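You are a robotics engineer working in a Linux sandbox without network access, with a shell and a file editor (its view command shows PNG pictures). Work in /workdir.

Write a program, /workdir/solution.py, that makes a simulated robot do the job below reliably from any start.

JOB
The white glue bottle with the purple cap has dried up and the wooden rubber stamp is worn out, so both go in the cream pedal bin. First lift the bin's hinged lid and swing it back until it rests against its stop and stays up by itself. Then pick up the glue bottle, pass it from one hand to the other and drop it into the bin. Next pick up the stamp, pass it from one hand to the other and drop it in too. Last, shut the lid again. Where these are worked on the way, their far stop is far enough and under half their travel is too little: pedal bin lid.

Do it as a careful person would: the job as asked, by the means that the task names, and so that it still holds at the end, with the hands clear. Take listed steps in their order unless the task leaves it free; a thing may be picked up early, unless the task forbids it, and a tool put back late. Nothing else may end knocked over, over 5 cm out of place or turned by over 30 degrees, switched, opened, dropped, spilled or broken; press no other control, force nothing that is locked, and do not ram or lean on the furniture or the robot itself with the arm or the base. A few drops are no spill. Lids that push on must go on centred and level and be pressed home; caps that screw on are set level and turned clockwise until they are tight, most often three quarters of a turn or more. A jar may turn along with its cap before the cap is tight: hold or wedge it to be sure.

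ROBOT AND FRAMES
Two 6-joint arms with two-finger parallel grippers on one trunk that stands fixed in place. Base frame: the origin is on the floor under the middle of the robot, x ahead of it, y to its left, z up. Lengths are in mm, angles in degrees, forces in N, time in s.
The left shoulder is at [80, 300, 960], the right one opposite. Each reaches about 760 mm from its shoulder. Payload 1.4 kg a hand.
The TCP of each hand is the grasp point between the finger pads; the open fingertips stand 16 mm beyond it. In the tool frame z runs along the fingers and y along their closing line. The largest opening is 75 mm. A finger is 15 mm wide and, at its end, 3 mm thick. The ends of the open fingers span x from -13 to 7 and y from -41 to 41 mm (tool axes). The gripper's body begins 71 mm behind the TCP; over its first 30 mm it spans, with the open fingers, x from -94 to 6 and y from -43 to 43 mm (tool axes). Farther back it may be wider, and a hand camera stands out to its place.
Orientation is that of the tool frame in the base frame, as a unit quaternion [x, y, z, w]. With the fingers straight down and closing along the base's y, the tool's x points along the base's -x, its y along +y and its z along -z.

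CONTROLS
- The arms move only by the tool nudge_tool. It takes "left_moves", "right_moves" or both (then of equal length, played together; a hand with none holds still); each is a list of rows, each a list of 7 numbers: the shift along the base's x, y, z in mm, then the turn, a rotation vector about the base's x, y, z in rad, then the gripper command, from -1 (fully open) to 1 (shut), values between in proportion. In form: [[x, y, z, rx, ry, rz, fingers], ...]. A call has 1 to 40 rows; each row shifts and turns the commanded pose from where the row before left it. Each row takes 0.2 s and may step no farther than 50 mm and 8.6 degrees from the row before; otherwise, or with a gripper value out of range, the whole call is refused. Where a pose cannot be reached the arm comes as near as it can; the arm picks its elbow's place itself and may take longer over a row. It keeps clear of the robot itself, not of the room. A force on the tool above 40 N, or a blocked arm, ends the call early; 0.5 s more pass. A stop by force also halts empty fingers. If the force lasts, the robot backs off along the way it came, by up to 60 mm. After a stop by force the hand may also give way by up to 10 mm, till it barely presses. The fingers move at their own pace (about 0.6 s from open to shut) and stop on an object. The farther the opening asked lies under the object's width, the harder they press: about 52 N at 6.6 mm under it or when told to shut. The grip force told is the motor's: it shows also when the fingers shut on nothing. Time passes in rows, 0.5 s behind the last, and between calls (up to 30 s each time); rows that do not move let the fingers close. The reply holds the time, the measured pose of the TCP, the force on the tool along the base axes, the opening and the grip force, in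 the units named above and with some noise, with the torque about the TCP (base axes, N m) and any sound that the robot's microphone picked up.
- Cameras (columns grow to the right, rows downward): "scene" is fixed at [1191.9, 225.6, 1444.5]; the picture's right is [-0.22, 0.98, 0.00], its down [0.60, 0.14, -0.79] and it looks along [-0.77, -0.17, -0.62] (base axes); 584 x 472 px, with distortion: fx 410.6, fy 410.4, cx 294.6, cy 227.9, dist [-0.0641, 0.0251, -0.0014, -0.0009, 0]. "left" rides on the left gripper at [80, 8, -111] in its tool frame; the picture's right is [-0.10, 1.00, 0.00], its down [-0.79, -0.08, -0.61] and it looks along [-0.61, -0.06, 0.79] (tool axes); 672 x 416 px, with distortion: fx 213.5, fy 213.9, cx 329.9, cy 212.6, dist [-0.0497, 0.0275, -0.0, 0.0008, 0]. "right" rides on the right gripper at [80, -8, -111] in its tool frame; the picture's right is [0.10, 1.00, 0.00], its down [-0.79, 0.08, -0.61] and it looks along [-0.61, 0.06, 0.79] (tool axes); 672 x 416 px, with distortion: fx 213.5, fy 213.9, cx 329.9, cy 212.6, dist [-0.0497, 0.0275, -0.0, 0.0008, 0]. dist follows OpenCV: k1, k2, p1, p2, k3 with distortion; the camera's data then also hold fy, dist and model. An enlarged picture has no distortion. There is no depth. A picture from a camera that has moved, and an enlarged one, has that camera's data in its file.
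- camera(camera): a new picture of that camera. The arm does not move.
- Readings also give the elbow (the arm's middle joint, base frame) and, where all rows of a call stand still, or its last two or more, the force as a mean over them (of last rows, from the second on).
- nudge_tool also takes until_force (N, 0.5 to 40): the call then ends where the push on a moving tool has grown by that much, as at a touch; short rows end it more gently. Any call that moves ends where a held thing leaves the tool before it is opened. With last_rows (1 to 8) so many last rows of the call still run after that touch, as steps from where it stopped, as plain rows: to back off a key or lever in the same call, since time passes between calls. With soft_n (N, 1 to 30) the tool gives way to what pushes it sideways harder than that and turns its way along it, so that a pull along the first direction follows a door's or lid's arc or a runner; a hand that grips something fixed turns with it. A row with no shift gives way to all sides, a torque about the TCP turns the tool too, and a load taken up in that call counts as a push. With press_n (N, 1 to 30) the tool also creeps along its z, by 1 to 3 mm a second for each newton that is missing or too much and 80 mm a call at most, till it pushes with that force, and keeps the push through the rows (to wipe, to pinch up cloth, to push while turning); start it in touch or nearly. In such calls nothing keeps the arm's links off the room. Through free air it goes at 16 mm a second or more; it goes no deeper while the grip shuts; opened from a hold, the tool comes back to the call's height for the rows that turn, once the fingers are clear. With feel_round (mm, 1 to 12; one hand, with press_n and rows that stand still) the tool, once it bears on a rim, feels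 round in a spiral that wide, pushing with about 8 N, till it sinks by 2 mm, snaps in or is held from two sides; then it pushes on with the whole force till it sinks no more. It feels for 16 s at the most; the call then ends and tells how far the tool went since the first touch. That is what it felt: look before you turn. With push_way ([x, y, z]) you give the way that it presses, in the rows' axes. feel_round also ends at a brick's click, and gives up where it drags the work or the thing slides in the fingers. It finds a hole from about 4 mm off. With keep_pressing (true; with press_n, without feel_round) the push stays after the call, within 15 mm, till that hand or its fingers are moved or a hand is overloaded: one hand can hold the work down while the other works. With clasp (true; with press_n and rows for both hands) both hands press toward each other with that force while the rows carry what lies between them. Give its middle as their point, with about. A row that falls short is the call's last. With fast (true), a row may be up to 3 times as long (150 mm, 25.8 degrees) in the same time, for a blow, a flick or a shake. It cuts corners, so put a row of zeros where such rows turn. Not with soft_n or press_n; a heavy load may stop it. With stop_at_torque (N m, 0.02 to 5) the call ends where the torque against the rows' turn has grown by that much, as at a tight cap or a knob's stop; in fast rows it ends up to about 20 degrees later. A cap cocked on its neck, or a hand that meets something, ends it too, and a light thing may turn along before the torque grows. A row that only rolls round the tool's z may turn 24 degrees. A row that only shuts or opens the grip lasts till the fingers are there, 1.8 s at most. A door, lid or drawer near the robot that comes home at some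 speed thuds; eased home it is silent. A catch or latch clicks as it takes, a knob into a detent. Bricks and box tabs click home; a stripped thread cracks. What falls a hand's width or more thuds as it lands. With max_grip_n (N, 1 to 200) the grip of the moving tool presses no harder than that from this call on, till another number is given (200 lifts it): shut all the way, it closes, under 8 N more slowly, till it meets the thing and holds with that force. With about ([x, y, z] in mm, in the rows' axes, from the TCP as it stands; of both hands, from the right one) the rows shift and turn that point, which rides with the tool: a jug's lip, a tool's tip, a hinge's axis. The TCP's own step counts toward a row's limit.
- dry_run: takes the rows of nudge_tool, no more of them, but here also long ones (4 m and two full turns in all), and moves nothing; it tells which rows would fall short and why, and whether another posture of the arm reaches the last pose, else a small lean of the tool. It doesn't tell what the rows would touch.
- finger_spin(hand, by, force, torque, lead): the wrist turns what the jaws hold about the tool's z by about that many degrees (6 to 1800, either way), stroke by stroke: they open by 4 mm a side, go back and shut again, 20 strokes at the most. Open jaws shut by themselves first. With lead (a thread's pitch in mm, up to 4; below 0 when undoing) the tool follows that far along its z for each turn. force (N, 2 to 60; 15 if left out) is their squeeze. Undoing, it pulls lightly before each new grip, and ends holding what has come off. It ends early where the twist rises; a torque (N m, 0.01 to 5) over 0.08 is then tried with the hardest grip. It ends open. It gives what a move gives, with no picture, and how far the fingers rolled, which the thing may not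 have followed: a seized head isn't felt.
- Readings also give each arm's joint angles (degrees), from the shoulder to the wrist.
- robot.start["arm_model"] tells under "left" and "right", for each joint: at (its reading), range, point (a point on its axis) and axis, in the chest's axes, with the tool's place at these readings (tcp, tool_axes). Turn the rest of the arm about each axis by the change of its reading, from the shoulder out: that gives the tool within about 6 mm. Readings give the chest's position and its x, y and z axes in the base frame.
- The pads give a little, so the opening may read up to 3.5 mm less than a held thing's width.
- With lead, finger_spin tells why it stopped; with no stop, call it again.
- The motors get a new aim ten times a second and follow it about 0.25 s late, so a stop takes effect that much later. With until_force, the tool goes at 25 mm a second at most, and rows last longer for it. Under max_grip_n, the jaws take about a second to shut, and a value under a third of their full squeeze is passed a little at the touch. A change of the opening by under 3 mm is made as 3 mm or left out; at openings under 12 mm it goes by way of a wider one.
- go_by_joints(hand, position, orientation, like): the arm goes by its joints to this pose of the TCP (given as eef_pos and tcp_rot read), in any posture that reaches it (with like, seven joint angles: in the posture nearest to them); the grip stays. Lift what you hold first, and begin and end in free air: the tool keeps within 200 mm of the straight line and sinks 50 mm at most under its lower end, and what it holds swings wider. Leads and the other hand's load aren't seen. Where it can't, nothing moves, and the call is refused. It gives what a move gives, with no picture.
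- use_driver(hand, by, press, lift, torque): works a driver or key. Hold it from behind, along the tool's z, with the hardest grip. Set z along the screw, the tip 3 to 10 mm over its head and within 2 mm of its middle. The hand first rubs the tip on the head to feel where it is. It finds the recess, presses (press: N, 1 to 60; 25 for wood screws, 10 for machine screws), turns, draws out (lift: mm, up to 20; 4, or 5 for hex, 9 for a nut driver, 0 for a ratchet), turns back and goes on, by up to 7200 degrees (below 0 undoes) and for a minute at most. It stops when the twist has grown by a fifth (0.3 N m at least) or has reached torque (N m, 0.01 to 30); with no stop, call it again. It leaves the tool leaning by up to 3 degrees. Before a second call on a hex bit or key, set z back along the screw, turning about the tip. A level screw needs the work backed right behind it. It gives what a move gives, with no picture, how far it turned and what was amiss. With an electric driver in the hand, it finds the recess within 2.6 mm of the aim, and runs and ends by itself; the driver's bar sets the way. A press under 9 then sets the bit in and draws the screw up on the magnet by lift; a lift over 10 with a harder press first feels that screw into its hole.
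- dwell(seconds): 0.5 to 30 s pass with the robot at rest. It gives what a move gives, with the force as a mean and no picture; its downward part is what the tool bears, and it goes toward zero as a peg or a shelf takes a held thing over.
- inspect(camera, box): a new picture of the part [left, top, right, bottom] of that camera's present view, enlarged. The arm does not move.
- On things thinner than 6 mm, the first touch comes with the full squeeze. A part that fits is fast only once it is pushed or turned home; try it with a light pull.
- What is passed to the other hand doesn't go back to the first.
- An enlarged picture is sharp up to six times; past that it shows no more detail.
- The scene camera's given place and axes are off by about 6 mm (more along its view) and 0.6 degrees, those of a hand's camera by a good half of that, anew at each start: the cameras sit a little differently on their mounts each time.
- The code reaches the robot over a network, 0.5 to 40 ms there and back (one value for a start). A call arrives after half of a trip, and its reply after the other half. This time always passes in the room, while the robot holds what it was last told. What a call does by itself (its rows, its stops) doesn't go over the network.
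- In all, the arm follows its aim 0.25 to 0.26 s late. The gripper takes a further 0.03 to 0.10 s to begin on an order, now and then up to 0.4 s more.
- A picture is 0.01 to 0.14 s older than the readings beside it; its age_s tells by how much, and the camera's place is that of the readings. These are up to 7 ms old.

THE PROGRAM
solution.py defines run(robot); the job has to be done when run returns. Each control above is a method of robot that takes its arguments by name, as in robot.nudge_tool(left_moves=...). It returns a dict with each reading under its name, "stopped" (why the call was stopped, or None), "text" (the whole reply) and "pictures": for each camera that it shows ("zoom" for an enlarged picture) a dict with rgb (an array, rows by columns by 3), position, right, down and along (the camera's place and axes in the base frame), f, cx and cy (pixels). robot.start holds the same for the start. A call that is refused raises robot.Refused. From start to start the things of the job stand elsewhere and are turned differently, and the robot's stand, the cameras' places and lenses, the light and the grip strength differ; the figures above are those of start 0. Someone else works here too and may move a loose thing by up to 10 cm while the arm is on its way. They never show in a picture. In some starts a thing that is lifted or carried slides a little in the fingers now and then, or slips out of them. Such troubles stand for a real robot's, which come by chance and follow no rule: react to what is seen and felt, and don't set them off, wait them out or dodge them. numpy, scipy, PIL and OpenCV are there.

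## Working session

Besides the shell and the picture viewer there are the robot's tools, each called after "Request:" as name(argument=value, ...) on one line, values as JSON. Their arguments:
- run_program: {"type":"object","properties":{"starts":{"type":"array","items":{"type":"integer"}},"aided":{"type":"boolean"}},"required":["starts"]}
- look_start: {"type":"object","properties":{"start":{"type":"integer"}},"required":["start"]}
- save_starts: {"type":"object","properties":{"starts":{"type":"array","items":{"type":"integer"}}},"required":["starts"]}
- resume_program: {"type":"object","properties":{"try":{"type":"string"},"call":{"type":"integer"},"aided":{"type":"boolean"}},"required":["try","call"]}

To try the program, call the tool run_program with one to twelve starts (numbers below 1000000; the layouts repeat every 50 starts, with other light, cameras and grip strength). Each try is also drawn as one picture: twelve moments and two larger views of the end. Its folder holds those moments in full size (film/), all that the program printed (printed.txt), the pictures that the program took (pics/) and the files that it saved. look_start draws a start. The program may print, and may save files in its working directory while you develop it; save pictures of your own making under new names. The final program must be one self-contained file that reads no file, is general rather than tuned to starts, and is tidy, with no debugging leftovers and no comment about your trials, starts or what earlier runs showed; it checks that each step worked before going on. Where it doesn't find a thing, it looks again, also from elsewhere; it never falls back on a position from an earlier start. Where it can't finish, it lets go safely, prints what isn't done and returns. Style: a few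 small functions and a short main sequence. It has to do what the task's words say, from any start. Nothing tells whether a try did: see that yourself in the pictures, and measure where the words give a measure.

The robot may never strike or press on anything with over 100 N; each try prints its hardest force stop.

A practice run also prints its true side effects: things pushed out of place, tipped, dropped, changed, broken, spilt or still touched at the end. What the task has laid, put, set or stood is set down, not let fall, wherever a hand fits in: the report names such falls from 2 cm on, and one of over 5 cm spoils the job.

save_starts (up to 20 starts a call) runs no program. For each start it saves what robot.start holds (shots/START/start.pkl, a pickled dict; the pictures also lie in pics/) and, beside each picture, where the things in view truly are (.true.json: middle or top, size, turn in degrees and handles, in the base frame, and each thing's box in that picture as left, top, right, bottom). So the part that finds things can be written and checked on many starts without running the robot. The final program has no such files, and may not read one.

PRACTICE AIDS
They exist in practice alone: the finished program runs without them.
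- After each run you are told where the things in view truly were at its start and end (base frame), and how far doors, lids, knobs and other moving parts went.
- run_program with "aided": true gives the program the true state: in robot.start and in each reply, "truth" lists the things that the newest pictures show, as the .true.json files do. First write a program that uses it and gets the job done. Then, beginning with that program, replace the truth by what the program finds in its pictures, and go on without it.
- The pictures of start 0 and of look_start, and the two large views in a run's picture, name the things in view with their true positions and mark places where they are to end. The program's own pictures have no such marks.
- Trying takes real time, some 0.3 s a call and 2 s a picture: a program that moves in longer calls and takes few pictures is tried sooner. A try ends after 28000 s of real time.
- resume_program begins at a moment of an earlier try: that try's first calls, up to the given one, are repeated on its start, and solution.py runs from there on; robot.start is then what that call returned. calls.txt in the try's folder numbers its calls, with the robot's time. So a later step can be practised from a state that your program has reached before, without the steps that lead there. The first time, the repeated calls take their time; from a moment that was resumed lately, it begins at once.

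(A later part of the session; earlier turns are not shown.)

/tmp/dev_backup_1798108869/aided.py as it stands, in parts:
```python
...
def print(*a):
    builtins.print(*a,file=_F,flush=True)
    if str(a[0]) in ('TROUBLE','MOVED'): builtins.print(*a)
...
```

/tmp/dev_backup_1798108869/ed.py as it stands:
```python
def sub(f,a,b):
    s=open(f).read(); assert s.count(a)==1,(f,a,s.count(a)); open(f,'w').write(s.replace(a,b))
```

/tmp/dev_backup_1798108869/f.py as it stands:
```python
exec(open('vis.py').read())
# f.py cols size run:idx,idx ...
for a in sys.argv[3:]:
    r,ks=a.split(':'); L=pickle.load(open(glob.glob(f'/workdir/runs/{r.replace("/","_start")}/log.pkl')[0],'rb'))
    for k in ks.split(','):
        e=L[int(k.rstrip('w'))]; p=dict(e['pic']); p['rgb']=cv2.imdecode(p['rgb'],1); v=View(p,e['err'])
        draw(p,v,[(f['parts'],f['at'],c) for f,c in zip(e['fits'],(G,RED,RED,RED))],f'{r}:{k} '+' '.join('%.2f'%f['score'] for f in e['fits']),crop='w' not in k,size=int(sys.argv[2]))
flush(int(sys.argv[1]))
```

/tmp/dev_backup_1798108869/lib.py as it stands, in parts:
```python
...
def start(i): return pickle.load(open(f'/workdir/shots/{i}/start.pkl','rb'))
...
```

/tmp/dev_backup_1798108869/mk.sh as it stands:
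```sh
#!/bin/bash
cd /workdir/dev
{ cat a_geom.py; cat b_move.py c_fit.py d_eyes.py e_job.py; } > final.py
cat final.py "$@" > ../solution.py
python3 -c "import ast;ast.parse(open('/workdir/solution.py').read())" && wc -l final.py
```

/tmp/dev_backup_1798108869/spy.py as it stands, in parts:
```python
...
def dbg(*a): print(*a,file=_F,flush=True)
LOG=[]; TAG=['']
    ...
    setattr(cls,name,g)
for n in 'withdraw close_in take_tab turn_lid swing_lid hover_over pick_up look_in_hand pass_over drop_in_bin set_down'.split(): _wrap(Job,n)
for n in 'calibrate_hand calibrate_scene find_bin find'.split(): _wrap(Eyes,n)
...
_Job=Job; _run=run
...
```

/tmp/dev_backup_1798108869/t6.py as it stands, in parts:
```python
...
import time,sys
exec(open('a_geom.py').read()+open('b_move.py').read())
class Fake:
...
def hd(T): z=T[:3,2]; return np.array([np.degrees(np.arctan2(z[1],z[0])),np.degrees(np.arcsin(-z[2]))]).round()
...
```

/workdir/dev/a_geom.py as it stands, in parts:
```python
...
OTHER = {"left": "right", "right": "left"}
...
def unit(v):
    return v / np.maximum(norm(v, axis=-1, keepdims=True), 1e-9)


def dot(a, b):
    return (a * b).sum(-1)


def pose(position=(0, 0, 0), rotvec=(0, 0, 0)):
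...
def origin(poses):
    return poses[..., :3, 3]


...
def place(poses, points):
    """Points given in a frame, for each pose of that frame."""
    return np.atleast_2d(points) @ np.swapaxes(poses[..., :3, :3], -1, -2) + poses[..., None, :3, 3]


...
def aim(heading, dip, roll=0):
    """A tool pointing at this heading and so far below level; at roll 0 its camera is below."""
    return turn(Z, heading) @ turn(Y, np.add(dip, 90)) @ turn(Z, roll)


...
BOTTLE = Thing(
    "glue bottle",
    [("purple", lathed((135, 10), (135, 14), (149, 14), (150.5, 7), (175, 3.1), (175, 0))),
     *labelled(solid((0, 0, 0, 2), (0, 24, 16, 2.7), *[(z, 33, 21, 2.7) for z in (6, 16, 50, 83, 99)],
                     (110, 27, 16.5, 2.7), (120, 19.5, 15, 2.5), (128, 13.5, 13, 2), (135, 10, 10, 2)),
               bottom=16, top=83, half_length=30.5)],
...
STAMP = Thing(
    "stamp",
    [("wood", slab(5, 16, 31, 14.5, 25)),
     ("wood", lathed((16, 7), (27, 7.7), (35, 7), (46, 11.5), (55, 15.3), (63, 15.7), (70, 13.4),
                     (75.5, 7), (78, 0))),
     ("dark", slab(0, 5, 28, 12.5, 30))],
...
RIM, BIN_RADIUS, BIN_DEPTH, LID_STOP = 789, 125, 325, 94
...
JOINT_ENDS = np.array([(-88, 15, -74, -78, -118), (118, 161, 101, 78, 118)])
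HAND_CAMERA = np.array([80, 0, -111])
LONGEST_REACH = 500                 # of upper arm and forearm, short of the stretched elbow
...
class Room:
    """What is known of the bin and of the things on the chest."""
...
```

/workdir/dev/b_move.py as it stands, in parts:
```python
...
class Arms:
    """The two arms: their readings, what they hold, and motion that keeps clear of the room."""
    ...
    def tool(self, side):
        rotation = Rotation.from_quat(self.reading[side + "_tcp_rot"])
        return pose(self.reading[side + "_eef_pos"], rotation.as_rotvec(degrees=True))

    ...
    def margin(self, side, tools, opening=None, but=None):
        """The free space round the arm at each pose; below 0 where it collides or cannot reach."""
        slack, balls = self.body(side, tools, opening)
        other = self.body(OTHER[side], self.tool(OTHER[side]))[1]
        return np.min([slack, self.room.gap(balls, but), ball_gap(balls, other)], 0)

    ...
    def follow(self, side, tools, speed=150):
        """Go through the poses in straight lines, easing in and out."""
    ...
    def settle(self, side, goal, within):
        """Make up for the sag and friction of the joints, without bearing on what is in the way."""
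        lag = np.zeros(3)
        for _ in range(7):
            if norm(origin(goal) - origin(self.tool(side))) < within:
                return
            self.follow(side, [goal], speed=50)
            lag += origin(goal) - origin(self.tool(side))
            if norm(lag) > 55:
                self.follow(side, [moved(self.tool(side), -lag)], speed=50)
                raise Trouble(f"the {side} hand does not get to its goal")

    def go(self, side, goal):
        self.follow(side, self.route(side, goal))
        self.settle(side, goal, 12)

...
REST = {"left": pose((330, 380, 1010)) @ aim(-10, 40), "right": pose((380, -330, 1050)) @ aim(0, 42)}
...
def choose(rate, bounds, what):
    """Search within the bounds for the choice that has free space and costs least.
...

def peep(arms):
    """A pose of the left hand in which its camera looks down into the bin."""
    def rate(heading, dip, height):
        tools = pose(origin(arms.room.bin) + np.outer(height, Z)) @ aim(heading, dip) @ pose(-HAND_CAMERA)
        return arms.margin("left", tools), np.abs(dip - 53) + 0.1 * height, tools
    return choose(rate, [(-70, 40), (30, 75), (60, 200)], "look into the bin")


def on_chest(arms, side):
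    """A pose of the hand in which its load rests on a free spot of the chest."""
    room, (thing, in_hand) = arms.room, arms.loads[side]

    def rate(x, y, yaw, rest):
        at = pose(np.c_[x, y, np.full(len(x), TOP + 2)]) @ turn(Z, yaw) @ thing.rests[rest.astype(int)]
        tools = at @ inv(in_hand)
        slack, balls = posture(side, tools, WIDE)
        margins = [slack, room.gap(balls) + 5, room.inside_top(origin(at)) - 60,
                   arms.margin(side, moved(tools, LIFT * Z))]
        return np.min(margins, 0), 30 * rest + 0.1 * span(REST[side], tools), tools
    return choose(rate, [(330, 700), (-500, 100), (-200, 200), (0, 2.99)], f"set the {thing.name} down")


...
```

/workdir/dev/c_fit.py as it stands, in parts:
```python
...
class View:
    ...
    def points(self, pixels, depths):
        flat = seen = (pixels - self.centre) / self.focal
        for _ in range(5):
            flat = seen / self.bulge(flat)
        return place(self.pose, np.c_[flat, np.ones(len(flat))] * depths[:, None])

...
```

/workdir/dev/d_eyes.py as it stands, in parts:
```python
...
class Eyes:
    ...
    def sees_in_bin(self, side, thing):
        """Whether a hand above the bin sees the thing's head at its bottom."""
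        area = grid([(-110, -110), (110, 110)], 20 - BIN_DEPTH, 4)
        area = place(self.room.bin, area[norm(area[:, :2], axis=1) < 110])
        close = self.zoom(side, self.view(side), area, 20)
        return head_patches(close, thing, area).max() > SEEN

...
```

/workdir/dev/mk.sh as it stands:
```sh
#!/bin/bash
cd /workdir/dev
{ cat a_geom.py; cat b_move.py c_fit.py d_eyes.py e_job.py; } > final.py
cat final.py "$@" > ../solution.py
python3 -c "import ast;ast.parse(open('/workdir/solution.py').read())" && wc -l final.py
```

```bash
cd /workdir/dev && cat > peek.py <<'EOF'

_hp=head_patches
def head_patches(view,thing,points):
    m=_hp(view,thing,points)
    if points[0,2]<600: dbg('INBIN',len(LOG)-1,thing.name,thing not in JOB.on_top,round(float(m.max()),2),points[m.argmax()]-origin(JOB.room.bin)); LOG[-1]['inbin']=(thing.name,thing not in JOB.on_top)
    return m
_db=_Job.drop_in_bin
def _db2(self,thing):
    _db(self,thing); self.arms.go('left',peep(self.arms))
    for t in (BOTTLE,STAMP): self.eyes.sees_in_bin('left',t)
_Job.drop_in_bin=_db2
EOF
cat >> spy.py <<'EOF'
_se=Arms.settle; _fo=Arms.follow; LAG=[]
def _fo2(self,side,tools,speed=150):
    _fo(self,side,tools,speed)
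    if speed==50: LAG.append(origin(np.array(tools))[-1]-origin(self.tool(side)))
def _se2(self,side,goal,within):
    LAG.clear(); _se(self,side,goal,within)
    if LAG: dbg('LAG',within,len(LAG),norm(np.cumsum(LAG,0),axis=1).max().round(),norm(LAG[-1]).round(1))
Arms.settle=_se2; Arms.follow=_fo2
EOF
sed -i 's/pass_over drop_in_bin set_down/pass_over drop_in_bin set_down look_in_bin/' spy.py; ./mk.sh spy.py peek.py
```

```text
1055 final.py
```

Request:
run_program(starts=[200,201,202,203,204,205,206,211,212,213,214,218], aided=true)

```text
start 200: the program ran to its end; ended at 265 s after 160 calls; force stops 0; side effects: none; picture: runs/013_start200/film.png
truly, at the start (base frame, mm): pedal bin lid middle [590.0, 221.0, 803.0], turned to -0.0 degrees (shut 0.0, open 94.0); glue bottle middle [514.0, -109.0, 802.0], turned -162.0 degrees; rubber stamp middle [617.0, -227.0, 754.0], turned -130.0 degrees; top chest drawer middle [581.0, -269.0, 608.0], slid to 0.0 (shut 0.0, open 290.0); glue jar lid middle [720.0, -210.0, 767.0], turned -90.0 degrees; glue jar middle [720.0, -210.0, 742.0], turned -90.0 degrees; pedal bin middle [590.0, 220.0, 612.0], turned 180.0 degrees
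truly, at the end (base frame, mm): pedal bin lid middle [589.0, 218.0, 803.0], turned to -0.0 degrees (shut 0.0, open 94.0)
truly, parts that move: pedal bin lid turns from 0 (shut) to 94 (open) degrees: -0 at the start, -0 to 94 on the way, -0 at the end; top chest drawer slides from 0 (shut) to 290 (open) mm: 0 at the start, 0 to 0 on the way, 0 at the end; pedal turns from 0 (shut) to 6 (open) degrees: -0 at the start, -0 to -0 on the way, -0 at the end; second chest drawer slides from 0 (shut) to 290 (open) mm: 0 at the start, 0 to 0 on the way, 0 at the end
The glue bottle and the stamp are in the bin and its lid is shut.

start 201: the program ran to its end; ended at 286 s after 185 calls; force stops 0; side effects: none; picture: runs/013_start201/film.png
truly, at the start (base frame, mm): pedal bin lid middle [540.0, 271.0, 803.0], turned to -0.0 degrees (shut 0.0, open 94.0); glue bottle middle [613.0, -53.0, 802.0], turned -135.0 degrees; rubber stamp middle [522.0, -205.0, 754.0], turned -45.0 degrees; top chest drawer middle [531.0, -219.0, 608.0], slid to 0.0 (shut 0.0, open 290.0); glue jar lid middle [670.0, -160.0, 767.0], turned -90.0 degrees; glue jar middle [670.0, -160.0, 742.0], turned -90.0 degrees; pedal bin middle [540.0, 270.0, 612.0], turned 180.0 degrees; second chest drawer middle [531.0, -219.0, 465.0], slid to 0.0 (shut 0.0, open 290.0); pedal middle [540.0, 420.0, 479.0], turned to -0.0 degrees (shut 0.0, open 6.0)
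truly, at the end (base frame, mm): pedal bin lid middle [540.0, 270.0, 803.0], turned to -0.0 degrees (shut 0.0, open 94.0); glue jar lid middle [670.0, -160.0, 767.0], turned -90.0 degrees
truly, parts that move: pedal bin lid turns from 0 (shut) to 94 (open) degrees: -0 at the start, -0 to 94 on the way, -0 at the end; top chest drawer slides from 0 (shut) to 290 (open) mm: 0 at the start, 0 to 0 on the way, 0 at the end; second chest drawer slides from 0 (shut) to 290 (open) mm: 0 at the start, 0 to 0 on the way, 0 at the end; pedal turns from 0 (shut) to 6 (open) degrees: -0 at the start, -0 to -0 on the way, -0 at the end
The glue bottle and the stamp are in the bin and its lid is shut.

start 202: the program ran to its end; ended at 298 s after 190 calls; force stops 0; side effects: none; picture: runs/013_start202/film.png
truly, at the start (base frame, mm): pedal bin lid middle [590.0, 171.0, 803.0], turned to -0.0 degrees (shut 0.0, open 94.0); glue bottle middle [657.0, -170.0, 802.0], turned -61.0 degrees; rubber stamp middle [533.0, -291.0, 754.0], turned -35.0 degrees; top chest drawer middle [581.0, -319.0, 608.0], slid to 0.0 (shut 0.0, open 290.0); glue jar lid middle [720.0, -260.0, 767.0], turned -90.0 degrees; glue jar middle [720.0, -260.0, 742.0], turned -90.0 degrees; pedal bin middle [590.0, 170.0, 612.0], turned 180.0 degrees
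truly, at the end (base frame, mm): pedal bin lid middle [590.0, 170.0, 803.0], turned to -0.0 degrees (shut 0.0, open 94.0); glue jar lid middle [720.0, -260.0, 767.0], turned -90.0 degrees
truly, parts that move: pedal bin lid turns from 0 (shut) to 94 (open) degrees: -0 at the start, -0 to 94 on the way, -0 at the end; top chest drawer slides from 0 (shut) to 290 (open) mm: 0 at the start, 0 to 0 on the way, 0 at the end; pedal turns from 0 (shut) to 6 (open) degrees: -0 at the start, -0 to -0 on the way, -0 at the end; second chest drawer slides from 0 (shut) to 290 (open) mm: 0 at the start, 0 to 0 on the way, 0 at the end
The glue bottle and the stamp are in the bin and its lid is shut.

start 203: the program ran to its end; ended at 269 s after 168 calls; force stops 0; side effects: none; picture: runs/013_start203/film.png
truly, at the start (base frame, mm): pedal bin lid middle [540.0, 221.0, 803.0], turned to -0.0 degrees (shut 0.0, open 94.0); glue bottle middle [525.0, -37.0, 802.0], turned 149.0 degrees; rubber stamp middle [630.0, -339.0, 754.0], turned 106.0 degrees; top chest drawer middle [531.0, -269.0, 608.0], slid to 0.0 (shut 0.0, open 290.0); glue jar lid middle [670.0, -210.0, 767.0], turned -90.0 degrees; glue jar middle [670.0, -210.0, 742.0], turned -90.0 degrees; pedal bin middle [540.0, 220.0, 612.0], turned 180.0 degrees; second chest drawer middle [531.0, -269.0, 465.0], slid to 0.0 (shut 0.0, open 290.0); pedal middle [540.0, 370.0, 479.0], turned to -0.0 degrees (shut 0.0, open 6.0)
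truly, at the end (base frame, mm): pedal bin lid middle [538.0, 218.0, 803.0], turned to -0.0 degrees (shut 0.0, open 94.0); glue jar lid middle [670.0, -210.0, 767.0], turned -90.0 degrees
truly, parts that move: pedal bin lid turns from 0 (shut) to 94 (open) degrees: -0 at the start, -0 to 94 on the way, -0 at the end; top chest drawer slides from 0 (shut) to 290 (open) mm: 0 at the start, 0 to 0 on the way, 0 at the end; second chest drawer slides from 0 (shut) to 290 (open) mm: 0 at the start, 0 to 0 on the way, 0 at the end; pedal turns from 0 (shut) to 6 (open) degrees: -0 at the start, -0 to -0 on the way, -0 at the end
The glue bottle and the stamp are in the bin and its lid is shut.

start 204: the program ran to its end; ended at 270 s after 168 calls; force stops 0; side effects: none; picture: runs/013_start204/film.png
truly, at the start (base frame, mm): pedal bin lid middle [490.0, 171.0, 803.0], turned to -0.0 degrees (shut 0.0, open 94.0); glue bottle middle [560.0, -119.0, 802.0], turned -149.0 degrees; rubber stamp middle [367.0, -442.0, 754.0], turned 160.0 degrees; glue jar lid middle [620.0, -260.0, 767.0], turned -90.0 degrees; glue jar middle [620.0, -260.0, 742.0], turned -90.0 degrees; top chest drawer middle [481.0, -319.0, 608.0], slid to 0.0 (shut 0.0, open 290.0); pedal bin middle [490.0, 170.0, 612.0], turned 180.0 degrees; pedal middle [490.0, 320.0, 479.0], turned to -0.0 degrees (shut 0.0, open 6.0); second chest drawer middle [481.0, -319.0, 465.0], slid to 0.0 (shut 0.0, open 290.0)
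truly, at the end (base frame, mm): pedal bin lid middle [493.0, 173.0, 803.0], turned to -0.0 degrees (shut 0.0, open 94.0); glue jar lid middle [620.0, -260.0, 767.0], turned -90.0 degrees; glue jar middle [620.0, -260.0, 742.0], turned -90.0 degrees
truly, parts that move: pedal bin lid turns from 0 (shut) to 94 (open) degrees: -0 at the start, -0 to 94 on the way, -0 at the end; top chest drawer slides from 0 (shut) to 290 (open) mm: 0 at the start, 0 to 0 on the way, 0 at the end; pedal turns from 0 (shut) to 6 (open) degrees: -0 at the start, -0 to -0 on the way, -0 at the end; second chest drawer slides from 0 (shut) to 290 (open) mm: 0 at the start, 0 to 0 on the way, 0 at the end
The glue bottle and the stamp are in the bin and its lid is shut.

start 205: the program ran to its end; ended at 256 s after 153 calls; force stops 0; side effects: none; picture: runs/013_start205/film.png
truly, at the start (base frame, mm): pedal bin lid middle [490.0, 171.0, 803.0], turned to -0.0 degrees (shut 0.0, open 94.0); glue bottle middle [377.0, -280.0, 802.0], turned -85.0 degrees; rubber stamp middle [464.0, -448.0, 754.0], turned -163.0 degrees; glue jar lid middle [620.0, -260.0, 767.0], turned -90.0 degrees; glue jar middle [620.0, -260.0, 742.0], turned -90.0 degrees; top chest drawer middle [481.0, -319.0, 608.0], slid to 0.0 (shut 0.0, open 290.0); pedal bin middle [490.0, 170.0, 612.0], turned 180.0 degrees; pedal middle [490.0, 320.0, 479.0], turned to -0.0 degrees (shut 0.0, open 6.0); second chest drawer middle [481.0, -319.0, 465.0], slid to 0.0 (shut 0.0, open 290.0)
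truly, at the end (base frame, mm): pedal bin lid middle [491.0, 170.0, 803.0], turned to -0.0 degrees (shut 0.0, open 94.0); glue jar lid middle [620.0, -260.0, 767.0], turned -90.0 degrees; glue jar middle [620.0, -260.0, 742.0], turned -90.0 degrees
truly, parts that move: pedal bin lid turns from 0 (shut) to 94 (open) degrees: -0 at the start, -0 to 94 on the way, -0 at the end; top chest drawer slides from 0 (shut) to 290 (open) mm: 0 at the start, 0 to 0 on the way, 0 at the end; pedal turns from 0 (shut) to 6 (open) degrees: -0 at the start, -0 to -0 on the way, -0 at the end; second chest drawer slides from 0 (shut) to 290 (open) mm: 0 at the start, 0 to 0 on the way, 0 at the end
The glue bottle and the stamp are in the bin and its lid is shut.

start 206: the program ran to its end; ended at 272 s after 171 calls; force stops 0; side effects: none; picture: runs/013_start206/film.png
truly, at the start (base frame, mm): pedal bin lid middle [590.0, 171.0, 803.0], turned to -0.0 degrees (shut 0.0, open 94.0); glue bottle middle [593.0, -199.0, 802.0], turned 102.0 degrees; rubber stamp middle [505.0, -371.0, 754.0], turned 68.0 degrees; top chest drawer middle [581.0, -319.0, 608.0], slid to 0.0 (shut 0.0, open 290.0); glue jar lid middle [720.0, -260.0, 767.0], turned -90.0 degrees; glue jar middle [720.0, -260.0, 742.0], turned -90.0 degrees; pedal bin middle [590.0, 170.0, 612.0], turned 180.0 degrees
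truly, at the end (base frame, mm): pedal bin lid middle [590.0, 171.0, 803.0], turned to -0.0 degrees (shut 0.0, open 94.0); glue jar lid middle [720.0, -260.0, 767.0], turned -90.0 degrees
truly, parts that move: pedal bin lid turns from 0 (shut) to 94 (open) degrees: -0 at the start, -0 to 94 on the way, -0 at the end; top chest drawer slides from 0 (shut) to 290 (open) mm: 0 at the start, 0 to 0 on the way, 0 at the end; pedal turns from 0 (shut) to 6 (open) degrees: -0 at the start, -0 to -0 on the way, -0 at the end; second chest drawer slides from 0 (shut) to 290 (open) mm: 0 at the start, 0 to 0 on the way, 0 at the end
The glue bottle and the stamp are in the bin and its lid is shut.

start 211: the program ran to its end; ended at 274 s after 173 calls; force stops 0; side effects: none; picture: runs/013_start211/film.png
truly, at the start (base frame, mm): pedal bin lid middle [540.0, 171.0, 803.0], turned to -0.0 degrees (shut 0.0, open 94.0); glue bottle middle [580.0, -109.0, 802.0], turned -50.0 degrees; rubber stamp middle [587.0, -358.0, 754.0], turned -145.0 degrees; glue jar lid middle [670.0, -260.0, 767.0], turned -90.0 degrees; top chest drawer middle [531.0, -319.0, 608.0], slid to 0.0 (shut 0.0, open 290.0); glue jar middle [670.0, -260.0, 742.0], turned -90.0 degrees; pedal bin middle [540.0, 170.0, 612.0], turned 180.0 degrees; pedal middle [540.0, 320.0, 479.0], turned to -0.0 degrees (shut 0.0, open 6.0); second chest drawer middle [531.0, -319.0, 465.0], slid to 0.0 (shut 0.0, open 290.0)
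truly, at the end (base frame, mm): pedal bin lid middle [537.0, 170.0, 803.0], turned to -0.0 degrees (shut 0.0, open 94.0); glue jar lid middle [670.0, -260.0, 767.0], turned -90.0 degrees; glue jar middle [670.0, -260.0, 742.0], turned -90.0 degrees
truly, parts that move: pedal bin lid turns from 0 (shut) to 94 (open) degrees: -0 at the start, -0 to 94 on the way, -0 at the end; top chest drawer slides from 0 (shut) to 290 (open) mm: 0 at the start, 0 to 0 on the way, 0 at the end; pedal turns from 0 (shut) to 6 (open) degrees: -0 at the start, -0 to -0 on the way, -0 at the end; second chest drawer slides from 0 (shut) to 290 (open) mm: 0 at the start, 0 to 0 on the way, 0 at the end
The glue bottle and the stamp are in the bin and its lid is shut.

start 212: the program ran to its end; ended at 255 s after 153 calls; force stops 0; side effects: none; picture: runs/013_start212/film.png
truly, at the start (base frame, mm): pedal bin lid middle [490.0, 171.0, 803.0], turned to -0.0 degrees (shut 0.0, open 94.0); glue bottle middle [454.0, -168.0, 802.0], turned 170.0 degrees; rubber stamp middle [478.0, -395.0, 754.0], turned 66.0 degrees; glue jar lid middle [620.0, -260.0, 767.0], turned -90.0 degrees; glue jar middle [620.0, -260.0, 742.0], turned -90.0 degrees; top chest drawer middle [481.0, -319.0, 608.0], slid to 0.0 (shut 0.0, open 290.0); pedal bin middle [490.0, 170.0, 612.0], turned 180.0 degrees; pedal middle [490.0, 320.0, 479.0], turned to -0.0 degrees (shut 0.0, open 6.0); second chest drawer middle [481.0, -319.0, 465.0], slid to 0.0 (shut 0.0, open 290.0)
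truly, at the end (base frame, mm): pedal bin lid middle [491.0, 171.0, 803.0], turned to -0.0 degrees (shut 0.0, open 94.0); glue jar lid middle [620.0, -260.0, 767.0], turned -90.0 degrees; glue jar middle [620.0, -260.0, 742.0], turned -90.0 degrees
truly, parts that move: pedal bin lid turns from 0 (shut) to 94 (open) degrees: -0 at the start, -0 to 94 on the way, -0 at the end; top chest drawer slides from 0 (shut) to 290 (open) mm: 0 at the start, 0 to 0 on the way, 0 at the end; pedal turns from 0 (shut) to 6 (open) degrees: -0 at the start, -0 to -0 on the way, -0 at the end; second chest drawer slides from 0 (shut) to 290 (open) mm: 0 at the start, 0 to 0 on the way, 0 at the end
The glue bottle and the stamp are in the bin and its lid is shut.

start 213: the program ran to its end; ended at 270 s after 165 calls; force stops 0; side effects: none; picture: runs/013_start213/film.png
truly, at the start (base frame, mm): pedal bin lid middle [540.0, 171.0, 803.0], turned to -0.0 degrees (shut 0.0, open 94.0); glue bottle middle [415.0, -150.0, 802.0], turned -88.0 degrees; rubber stamp middle [524.0, -343.0, 754.0], turned 145.0 degrees; glue jar lid middle [670.0, -260.0, 767.0], turned -90.0 degrees; top chest drawer middle [531.0, -319.0, 608.0], slid to 0.0 (shut 0.0, open 290.0); glue jar middle [670.0, -260.0, 742.0], turned -90.0 degrees; pedal bin middle [540.0, 170.0, 612.0], turned 180.0 degrees; pedal middle [540.0, 320.0, 479.0], turned to -0.0 degrees (shut 0.0, open 6.0); second chest drawer middle [531.0, -319.0, 465.0], slid to 0.0 (shut 0.0, open 290.0)
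truly, at the end (base frame, mm): pedal bin lid middle [544.0, 172.0, 803.0], turned to -0.0 degrees (shut 0.0, open 94.0); glue jar lid middle [670.0, -260.0, 767.0], turned -90.0 degrees; glue jar middle [670.0, -260.0, 742.0], turned -90.0 degrees
truly, parts that move: pedal bin lid turns from 0 (shut) to 94 (open) degrees: -0 at the start, -0 to 94 on the way, -0 at the end; top chest drawer slides from 0 (shut) to 290 (open) mm: 0 at the start, 0 to 0 on the way, 0 at the end; pedal turns from 0 (shut) to 6 (open) degrees: -0 at the start, -0 to -0 on the way, -0 at the end; second chest drawer slides from 0 (shut) to 290 (open) mm: 0 at the start, 0 to 0 on the way, 0 at the end
The glue bottle and the stamp are in the bin and its lid is shut.

start 214: the program ran to its end; ended at 259 s after 158 calls; force stops 0; side effects: none; picture: runs/013_start214/film.png
truly, at the start (base frame, mm): pedal bin lid middle [490.0, 221.0, 803.0], turned to -0.0 degrees (shut 0.0, open 94.0); glue bottle middle [397.0, -215.0, 802.0], turned 162.0 degrees; rubber stamp middle [518.0, -196.0, 754.0], turned -65.0 degrees; glue jar lid middle [620.0, -210.0, 767.0], turned -90.0 degrees; glue jar middle [620.0, -210.0, 742.0], turned -90.0 degrees; top chest drawer middle [481.0, -269.0, 608.0], slid to 0.0 (shut 0.0, open 290.0); pedal bin middle [490.0, 220.0, 612.0], turned 180.0 degrees; pedal middle [490.0, 370.0, 479.0], turned to -0.0 degrees (shut 0.0, open 6.0); second chest drawer middle [481.0, -269.0, 465.0], slid to 0.0 (shut 0.0, open 290.0)
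truly, at the end (base frame, mm): pedal bin lid middle [491.0, 221.0, 803.0], turned to -0.0 degrees (shut 0.0, open 94.0); glue jar lid middle [620.0, -210.0, 767.0], turned -90.0 degrees; glue jar middle [620.0, -210.0, 742.0], turned -90.0 degrees
truly, parts that move: pedal bin lid turns from 0 (shut) to 94 (open) degrees: -0 at the start, -0 to 94 on the way, -0 at the end; top chest drawer slides from 0 (shut) to 290 (open) mm: 0 at the start, 0 to 0 on the way, 0 at the end; pedal turns from 0 (shut) to 6 (open) degrees: -0 at the start, -0 to -0 on the way, -0 at the end; second chest drawer slides from 0 (shut) to 290 (open) mm: 0 at the start, 0 to 0 on the way, 0 at the end
The glue bottle and the stamp are in the bin and its lid is shut.

start 218: the program ran to its end; ended at 247 s after 150 calls; force stops 0; side effects: none; picture: runs/013_start218/film.png
truly, at the start (base frame, mm): pedal bin lid middle [490.0, 221.0, 803.0], turned to -0.0 degrees (shut 0.0, open 94.0); glue bottle middle [538.0, -141.0, 802.0], turned -41.0 degrees; rubber stamp middle [485.0, -314.0, 754.0], turned 93.0 degrees; glue jar lid middle [620.0, -210.0, 767.0], turned -90.0 degrees; glue jar middle [620.0, -210.0, 742.0], turned -90.0 degrees; top chest drawer middle [481.0, -269.0, 608.0], slid to 0.0 (shut 0.0, open 290.0); pedal bin middle [490.0, 220.0, 612.0], turned 180.0 degrees; pedal middle [490.0, 370.0, 479.0], turned to -0.0 degrees (shut 0.0, open 6.0); second chest drawer middle [481.0, -269.0, 465.0], slid to 0.0 (shut 0.0, open 290.0)
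truly, at the end (base frame, mm): pedal bin lid middle [492.0, 222.0, 803.0], turned to -0.0 degrees (shut 0.0, open 94.0); glue jar lid middle [620.0, -210.0, 767.0], turned -90.0 degrees; glue jar middle [620.0, -210.0, 742.0], turned -90.0 degrees
truly, parts that move: pedal bin lid turns from 0 (shut) to 94 (open) degrees: -0 at the start, -0 to 94 on the way, -0 at the end; top chest drawer slides from 0 (shut) to 290 (open) mm: 0 at the start, 0 to 0 on the way, 0 at the end; pedal turns from 0 (shut) to 6 (open) degrees: -0 at the start, -0 to -0 on the way, -0 at the end; second chest drawer slides from 0 (shut) to 290 (open) mm: 0 at the start, 0 to 0 on the way, 0 at the end
The glue bottle and the stamp are in the bin and its lid is shut.
```

```bash
cd /workdir/dev; python3 st.py '013*'; for d in ../runs/013*; do echo -n "${d##*start} "; grep INBIN $d/dbg.txt | sed 's/INBIN//; s/glue bottle/B/; s/stamp/S/; s/\[.*//; s/True/+/; s/False/-/' | tr '\n' ';'; echo; done; grep -h '^LAG' ../runs/013*/dbg.txt | awk '{print $2,$3,$4,$5}' | sort -k3 -n -r | head -12
```

```text
013/204 turn_lid -3 | 164 left 2 t 262.4 [466.8, 320.1, 785.1] F [0.0, -1.2, 0.0] gap 59.8 59.8 0.0 ["left hand out of reach, approached as far as the arm can: row 1 (row 1: the arm can't take"]
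013/214 turn_lid 97 | 24 left 9 t 41.7 [455.9, 66.6, 1067.2] F [0.4, 0.0, 0.5] gap 12.2 75.1 0.0 ["left hand out of reach, approached as far as the arm can: row 1 (row 1: the arm can't take"]
013/218 turn_lid 97 | 24 left 9 t 40.4 [457.0, 67.8, 1062.6] F [0.5, 0.2, 1.1] gap 12.0 75.0 0.0 ["left hand out of reach, approached as far as the arm can: row 1 (row 1: the arm can't take"]
close_in left 20 lid 48 med 0.65 0.56@013/204:18 0.6@013/204:16 0.6@013/204:84
close_in left 55 glue bottle 24 med 0.53 0.48@013/213:36 0.48@013/218:35 0.49@013/213:38
close_in left 55 stamp 24 med 0.65 0.6@013/206:66 0.61@013/202:90 0.61@013/206:64
close_in right 10 glue bottle 24 med 0.67 0.56@013/203:37 0.62@013/201:42 0.63@013/214:29
close_in right 10 stamp 24 med 0.68 0.51@013/214:56 0.52@013/202:82 0.52@013/202:84
drop_in_bin glue bottle 12 med 0.57 0.5@013/211:48 0.54@013/218:39 0.55@013/212:39
drop_in_bin stamp 12 med 0.62 0.49@013/212:65 0.5@013/205:65 0.53@013/206:68
find right glue bottle 12 med 0.67 0.6@013/206:28 0.64@013/203:33 0.66@013/204:34
find right stamp 14 med 0.68 0.5@013/202:77 0.55@013/214:52 0.56@013/201:72
find scene glue bottle 30 med 0.65 0.57@013/211:20 0.57@013/211:7 0.58@013/211:27
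find scene glue jar 52 med 0.71 0.5@013/213:10 0.5@013/213:20 0.51@013/204:57
find scene stamp 53 med 0.6 0.44@013/203:27 0.48@013/203:53 0.49@013/203:20
find_bin scene 36 med 0.69 0.61@013/202:34 0.62@013/201:18 0.62@013/203:18
find_bin scene lid 12 med 0.56 0.46@013/202:34 0.5@013/200:15 0.51@013/201:18
look_in_hand right 48 med 0.64 0.51@013/202:88 0.52@013/201:78 0.53@013/202:86
neg right glue bottle 2 med -0.25 -0.31@013/201:37 -0.25@013/202:48
neg right stamp 18 med -0.23 -0.54@013/201:70 -0.4@013/202:13 -0.4@013/202:16
neg scene glue bottle 10 med -0.22 -0.28@013/200:19 -0.28@013/200:26 -0.24@013/200:17
neg scene glue jar 31 med -0.19 -0.42@013/201:22 -0.42@013/201:32 -0.42@013/201:59
neg scene stamp 53 med -0.25 -0.48@013/206:24 -0.39@013/202:10 -0.39@013/202:39
bin 0 24 mean [-5  1  0  0] sd [6 5 1 0] max [16 13  3  0]
bin 1 12 mean [-5 -2  1  0] sd [6 2 1 0] max [17  6  3  1]
close_in left 20 lid 0 24 mean [-2  1  0  0  0  0] sd [3 3 1 1 1 1] max [8 6 3 1 2 2]
close_in left 20 lid 1 24 mean [-7 -3  2  0  0  0] sd [6 7 7 2 2 1] max [19 16 13  5  4  3]
close_in left 55 glue bottle 0 12 mean [0 0 1 0 0 1] sd [4 2 2 0 1 1] max [11  4  6  1  3  3]
close_in left 55 glue bottle 1 12 mean [ 1 -6  6 -1 -1 -1] sd [12  3 14  3  2  2] max [30 10 29  8  4  4]
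close_in left 55 stamp 0 12 mean [0 0 1 0 0 0] sd [2 2 1 0 1 0] max [4 5 2 1 2 1]
close_in left 55 stamp 1 12 mean [ 0 -3  2 -2 -1 -2] sd [ 5  4 12  2  3  3] max [ 7 10 20  7  7  5]
close_in right 10 glue bottle 0 12 mean [ 2  0 -2  0  1  0] sd [4 2 2 0 1 1] max [8 4 5 1 3 3]
close_in right 10 glue bottle 1 12 mean [ 0  0  1  0 -1 -1] sd [3 1 4 2 2 3] max [8 1 8 3 3 5]
close_in right 10 stamp 0 12 mean [1 1 0 0 0 0] sd [3 2 1 1 1 2] max [6 4 1 1 2 4]
close_in right 10 stamp 1 12 mean [1 0 0 0 0 1] sd [1 0 2 2 2 1] max [2 0 5 3 4 4]
drop_in_bin glue bottle  12 mean [ 7  0  1 -1  0  2] sd [10  4  6  1  2  3] max [22  7 11  2  5  8]
drop_in_bin stamp  12 mean [ 5 -2 -1  0  0  2] sd [10  4  3  1  2  4] max [23 10  5  2  4 10]
find right glue bottle 12 mean [-1  1  0  2] sd [3 4 0 5] max [6 6 0 8]
find right stamp 14 mean [0 0 0 0] sd [5 3 0 3] max [12  9  0  7]
find scene glue bottle 30 mean [-1  2  0 -1] sd [9 7 0 3] max [19 16  0  7]
find scene stamp 53 mean [-3  4  0  0] sd [8 7 0 2] max [17 23  0  4]
look_in_hand right  48 mean [0 0 0 0 0 0] sd [3 1 2 1 1 2] max [ 8  6 12  4  3  5]
tab in tool 24 mean [-9 -1 30] sd [5 6 8] max [19 12 44]
200  47 B + 0.0 ; 49 S - 0.0 ; 73 B + 0.0 ; 75 S + 0.0 ;
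201  54 B + 0.0 ; 56 S - 0.0 ; 88 B + 0.0 ; 90 S + 0.0 ;
202  65 B + 0.0 ; 67 S - 0.0 ; 96 B + 0.0 ; 98 S + 0.0 ;
203  49 B + 0.0 ; 51 S - 0.0 ; 81 B + 0.0 ; 83 S + 0.0 ;
204  50 B + 0.0 ; 52 S - 0.0 ; 80 B + 0.0 ; 82 S + 0.0 ;
205  41 B + 0.0 ; 43 S - 0.0 ; 67 B + 0.0 ; 69 S + 0.0 ;
206  44 B + 0.0 ; 46 S - 0.0 ; 70 B + 0.0 ; 72 S + 0.0 ;
211  50 B + 0.0 ; 52 S - 0.0 ; 79 B + 0.0 ; 81 S + 0.0 ;
212  41 B + 0.0 ; 43 S - 0.0 ; 67 B + 0.0 ; 69 S + 0.0 ;
213  42 B + 0.0 ; 44 S - 0.0 ; 68 B + 0.0 ; 70 S + 0.0 ;
214  41 B + 0.0 ; 43 S - 0.0 ; 68 B + 0.0 ; 70 S + 0.0 ;
218  41 B + 0.0 ; 43 S - 0.0 ; 67 B + 0.0 ; 69 S + 0.0 ;
2 7 14.0 0.2
2 4 13.0 1.1
2 5 12.0 0.7
2 3 12.0 1.9
2 7 11.0 1.1
2 7 10.0 1.3
2 6 10.0 2.0
2 5 8.0 0.8
2 4 8.0 1.8
2 4 8.0 1.6
2 3 7.0 1.9
2 2 7.0 0.9
```

```bash
cd /workdir/dev && cat > /tmp/e2.py <<'EOF'
import sys; sys.path.insert(0,'/workdir/dev')
from ed import sub
s=open('b_move.py').read()
a=s.index('def peep(arms)'); b=s.index('def on_chest(arms')
s=s[:a]+'''def peep(arms):
    """A pose of the left hand in which its camera looks down into the bin."""
    def rate(x, y, z, heading, dip, roll):
        eye = np.c_[x, y, z]
        tools = pose(origin(arms.room.bin) + eye) @ aim(heading, dip, roll) @ pose(-CAMERA_PLACE)
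        facing = dot(tools[:, :3, :3] @ CAMERA_AXIS, unit(-BIN_DEPTH * Z - eye))
        return arms.margin("left", tools), -500 * np.minimum(facing, 0.93) + 0.1 * np.abs(roll), tools
    bounds = [(-70, 70), (-70, 70), (60, 160), (-70, 40), (40, 120), (-110, 110)]
    return choose(rate, bounds, "look into the bin")


'''+s[b:]
open('b_move.py','w').write(s)
sub('a_geom.py','HAND_CAMERA = np.array([80, 0, -111])','CAMERA_PLACE, CAMERA_AXIS = np.array([(80, 0, -111), (-0.61, 0, 0.79)])')
sub('b_move.py','norm(lag) > 55','norm(lag) > 45')
EOF
python3 /tmp/e2.py; cat > t10.py <<'EOF'
import sys; sys.argv=sys.argv[:1]
exec(open('t6.py').read())
for x in (490,540,590):
  for y in (170,270):
    room=Room(); f=Fake(start(0)); a=Arms(f,room); room.bin=pose([x,y,RIM]); room.lid_angle=94
    for h in OTHER: a.follow(h,[REST[h]])
    T=peep(a); eye=place(T,CAMERA_PLACE)[0]; d=unit(origin(room.bin)-BIN_DEPTH*Z-eye); n=f.n; a.go('left',T)
    print(x,y,(eye-origin(room.bin)).round(),hd(T),T[:3,0].round(1),np.degrees(np.arccos(d@T[:3,:3]@unit(CAMERA_AXIS))).round(),a.margin('left',T).round(),f.n-n)
EOF
OMP_NUM_THREADS=1 python3 t10.py; python3 f.py 5 300 013/201:70,72 013/206:24 013/203:27 013/202:13; grep -n -B3 -A6 'FIT 70 ' ../runs/013_start201/dbg.txt | cut -c1-170;  grep -n -B3 -A6 'FIT 24 ' ../runs/013_start206/dbg.txt | cut -c1-170
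```

```text
490 170 [-67. -40. 138.] [-142.   74.] [-0.8 -0.6  0.3] 12.0 26.0 15
490 270 [-70. -52. 160.] [-142.   75.] [-0.8 -0.6  0.3] 12.0 32.0 13
540 170 [-70. -69. 155.] [-140.   82.] [-0.4 -0.9  0.1] 21.0 25.0 15
540 270 [-70. -70. 156.] [-140.   84.] [-0.5 -0.9  0.1] 21.0 25.0 14
590 170 [-70. -70. 115.] [-43.  76.] [-0.4 -0.9  0.1] 22.0 26.0 17
590 270 [-70. -70. 118.] [-40.  74.] [-0.3 -0.9  0.1] 23.0 25.0 16
159-FIT 68 find scene glue jar 0.15 1/24 [ 13.3 -10.2  -1.3] [-0.4  0.1  2.5] 0.8
160-MISSED scene glue jar [670.0, -160.0, 742.0]
161-    find right stamp
162:FIT 70 find right stamp 0.54 63/72 [ 4.4 -2.9 -3.8] [ 3.1 -1.2 -2.2] 0.7
163-FIT 71 find right stamp 0.26 35/72 [-0.4  1.6 -3.6] [ 1.9  2.7 -5.3] 1.0
164-FIT 72 find right stamp 0.56 27/72 [24.7  6.8 -0.5] [ 4.2 -2.1 -2.7] 0.9
165-FOUND right stamp [ 523.  -201.4  754. ] tilt 0 err [1.  3.6 0. ] -3 0
166-      122 right 2 t 181.2 [498.3, -192.4, 851.7] F [-4.4, -0.9, -0.2] gap 0.0 60.5 0.1  
167-   close_in right 10 stamp
168-FIT 74 close_in right 10 stamp 0.57 0/1 [ 1.7  0.  -2.8] [ 3.1 -0.5  4.3] 0.5
65-    find scene stamp
66-FIT 22 find scene stamp 0.14 30/42 [-10.3   0.9   0. ] [-0.1  0.2 -3.4] 1.0
67-FIT 23 find scene stamp 0.51 15/72 [-15.1 -19.3   5. ] [ 0.5  0.1 -6.3] 0.9
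68:FIT 24 find scene stamp 0.48 51/72 [0.5 5.3 3.6] [ 0.5  0.1 -6.8] 1.0
69-FIT 25 find scene stamp 0.2 14/72 [-4.1 -4.5 -0.8] [ 0.4 -0.1  4.9] 1.2
70-FOUND scene stamp [ 494.  -372.9  754. ] tilt 0 err [-11.   -1.9   0. ] 1 0
71-    find scene glue jar
72-FIT 26 find scene glue jar 0.71 3/24 [ 4.6  1.3 -6.4] [ 0.5  0.  -0.3] 1.0
73-FOUND scene glue jar [ 707.3 -273.3  742. ] tilt 0 err [-12.7 -13.3   0. ] -45 0
74-    find right glue bottle
```

View /workdir/view/a.png

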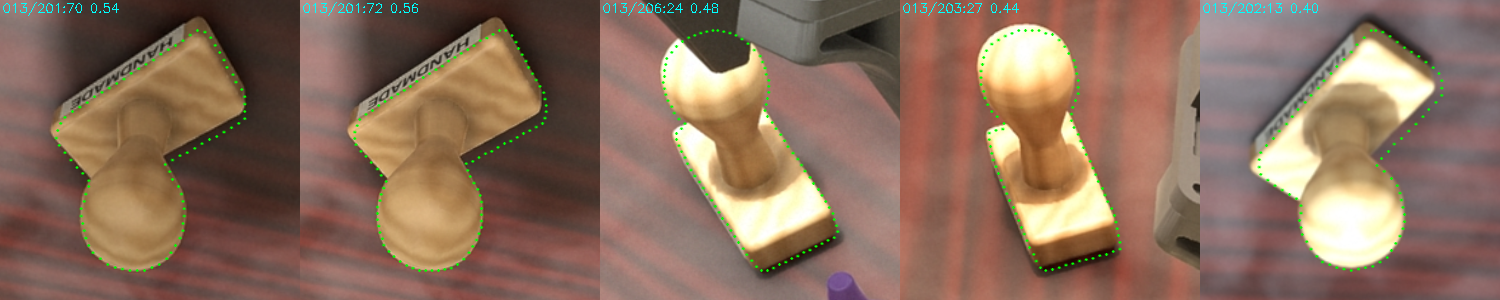

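```bash
cd /workdir/dev && ./mk.sh spy.py peek.py
```

```text
1058 final.py
```

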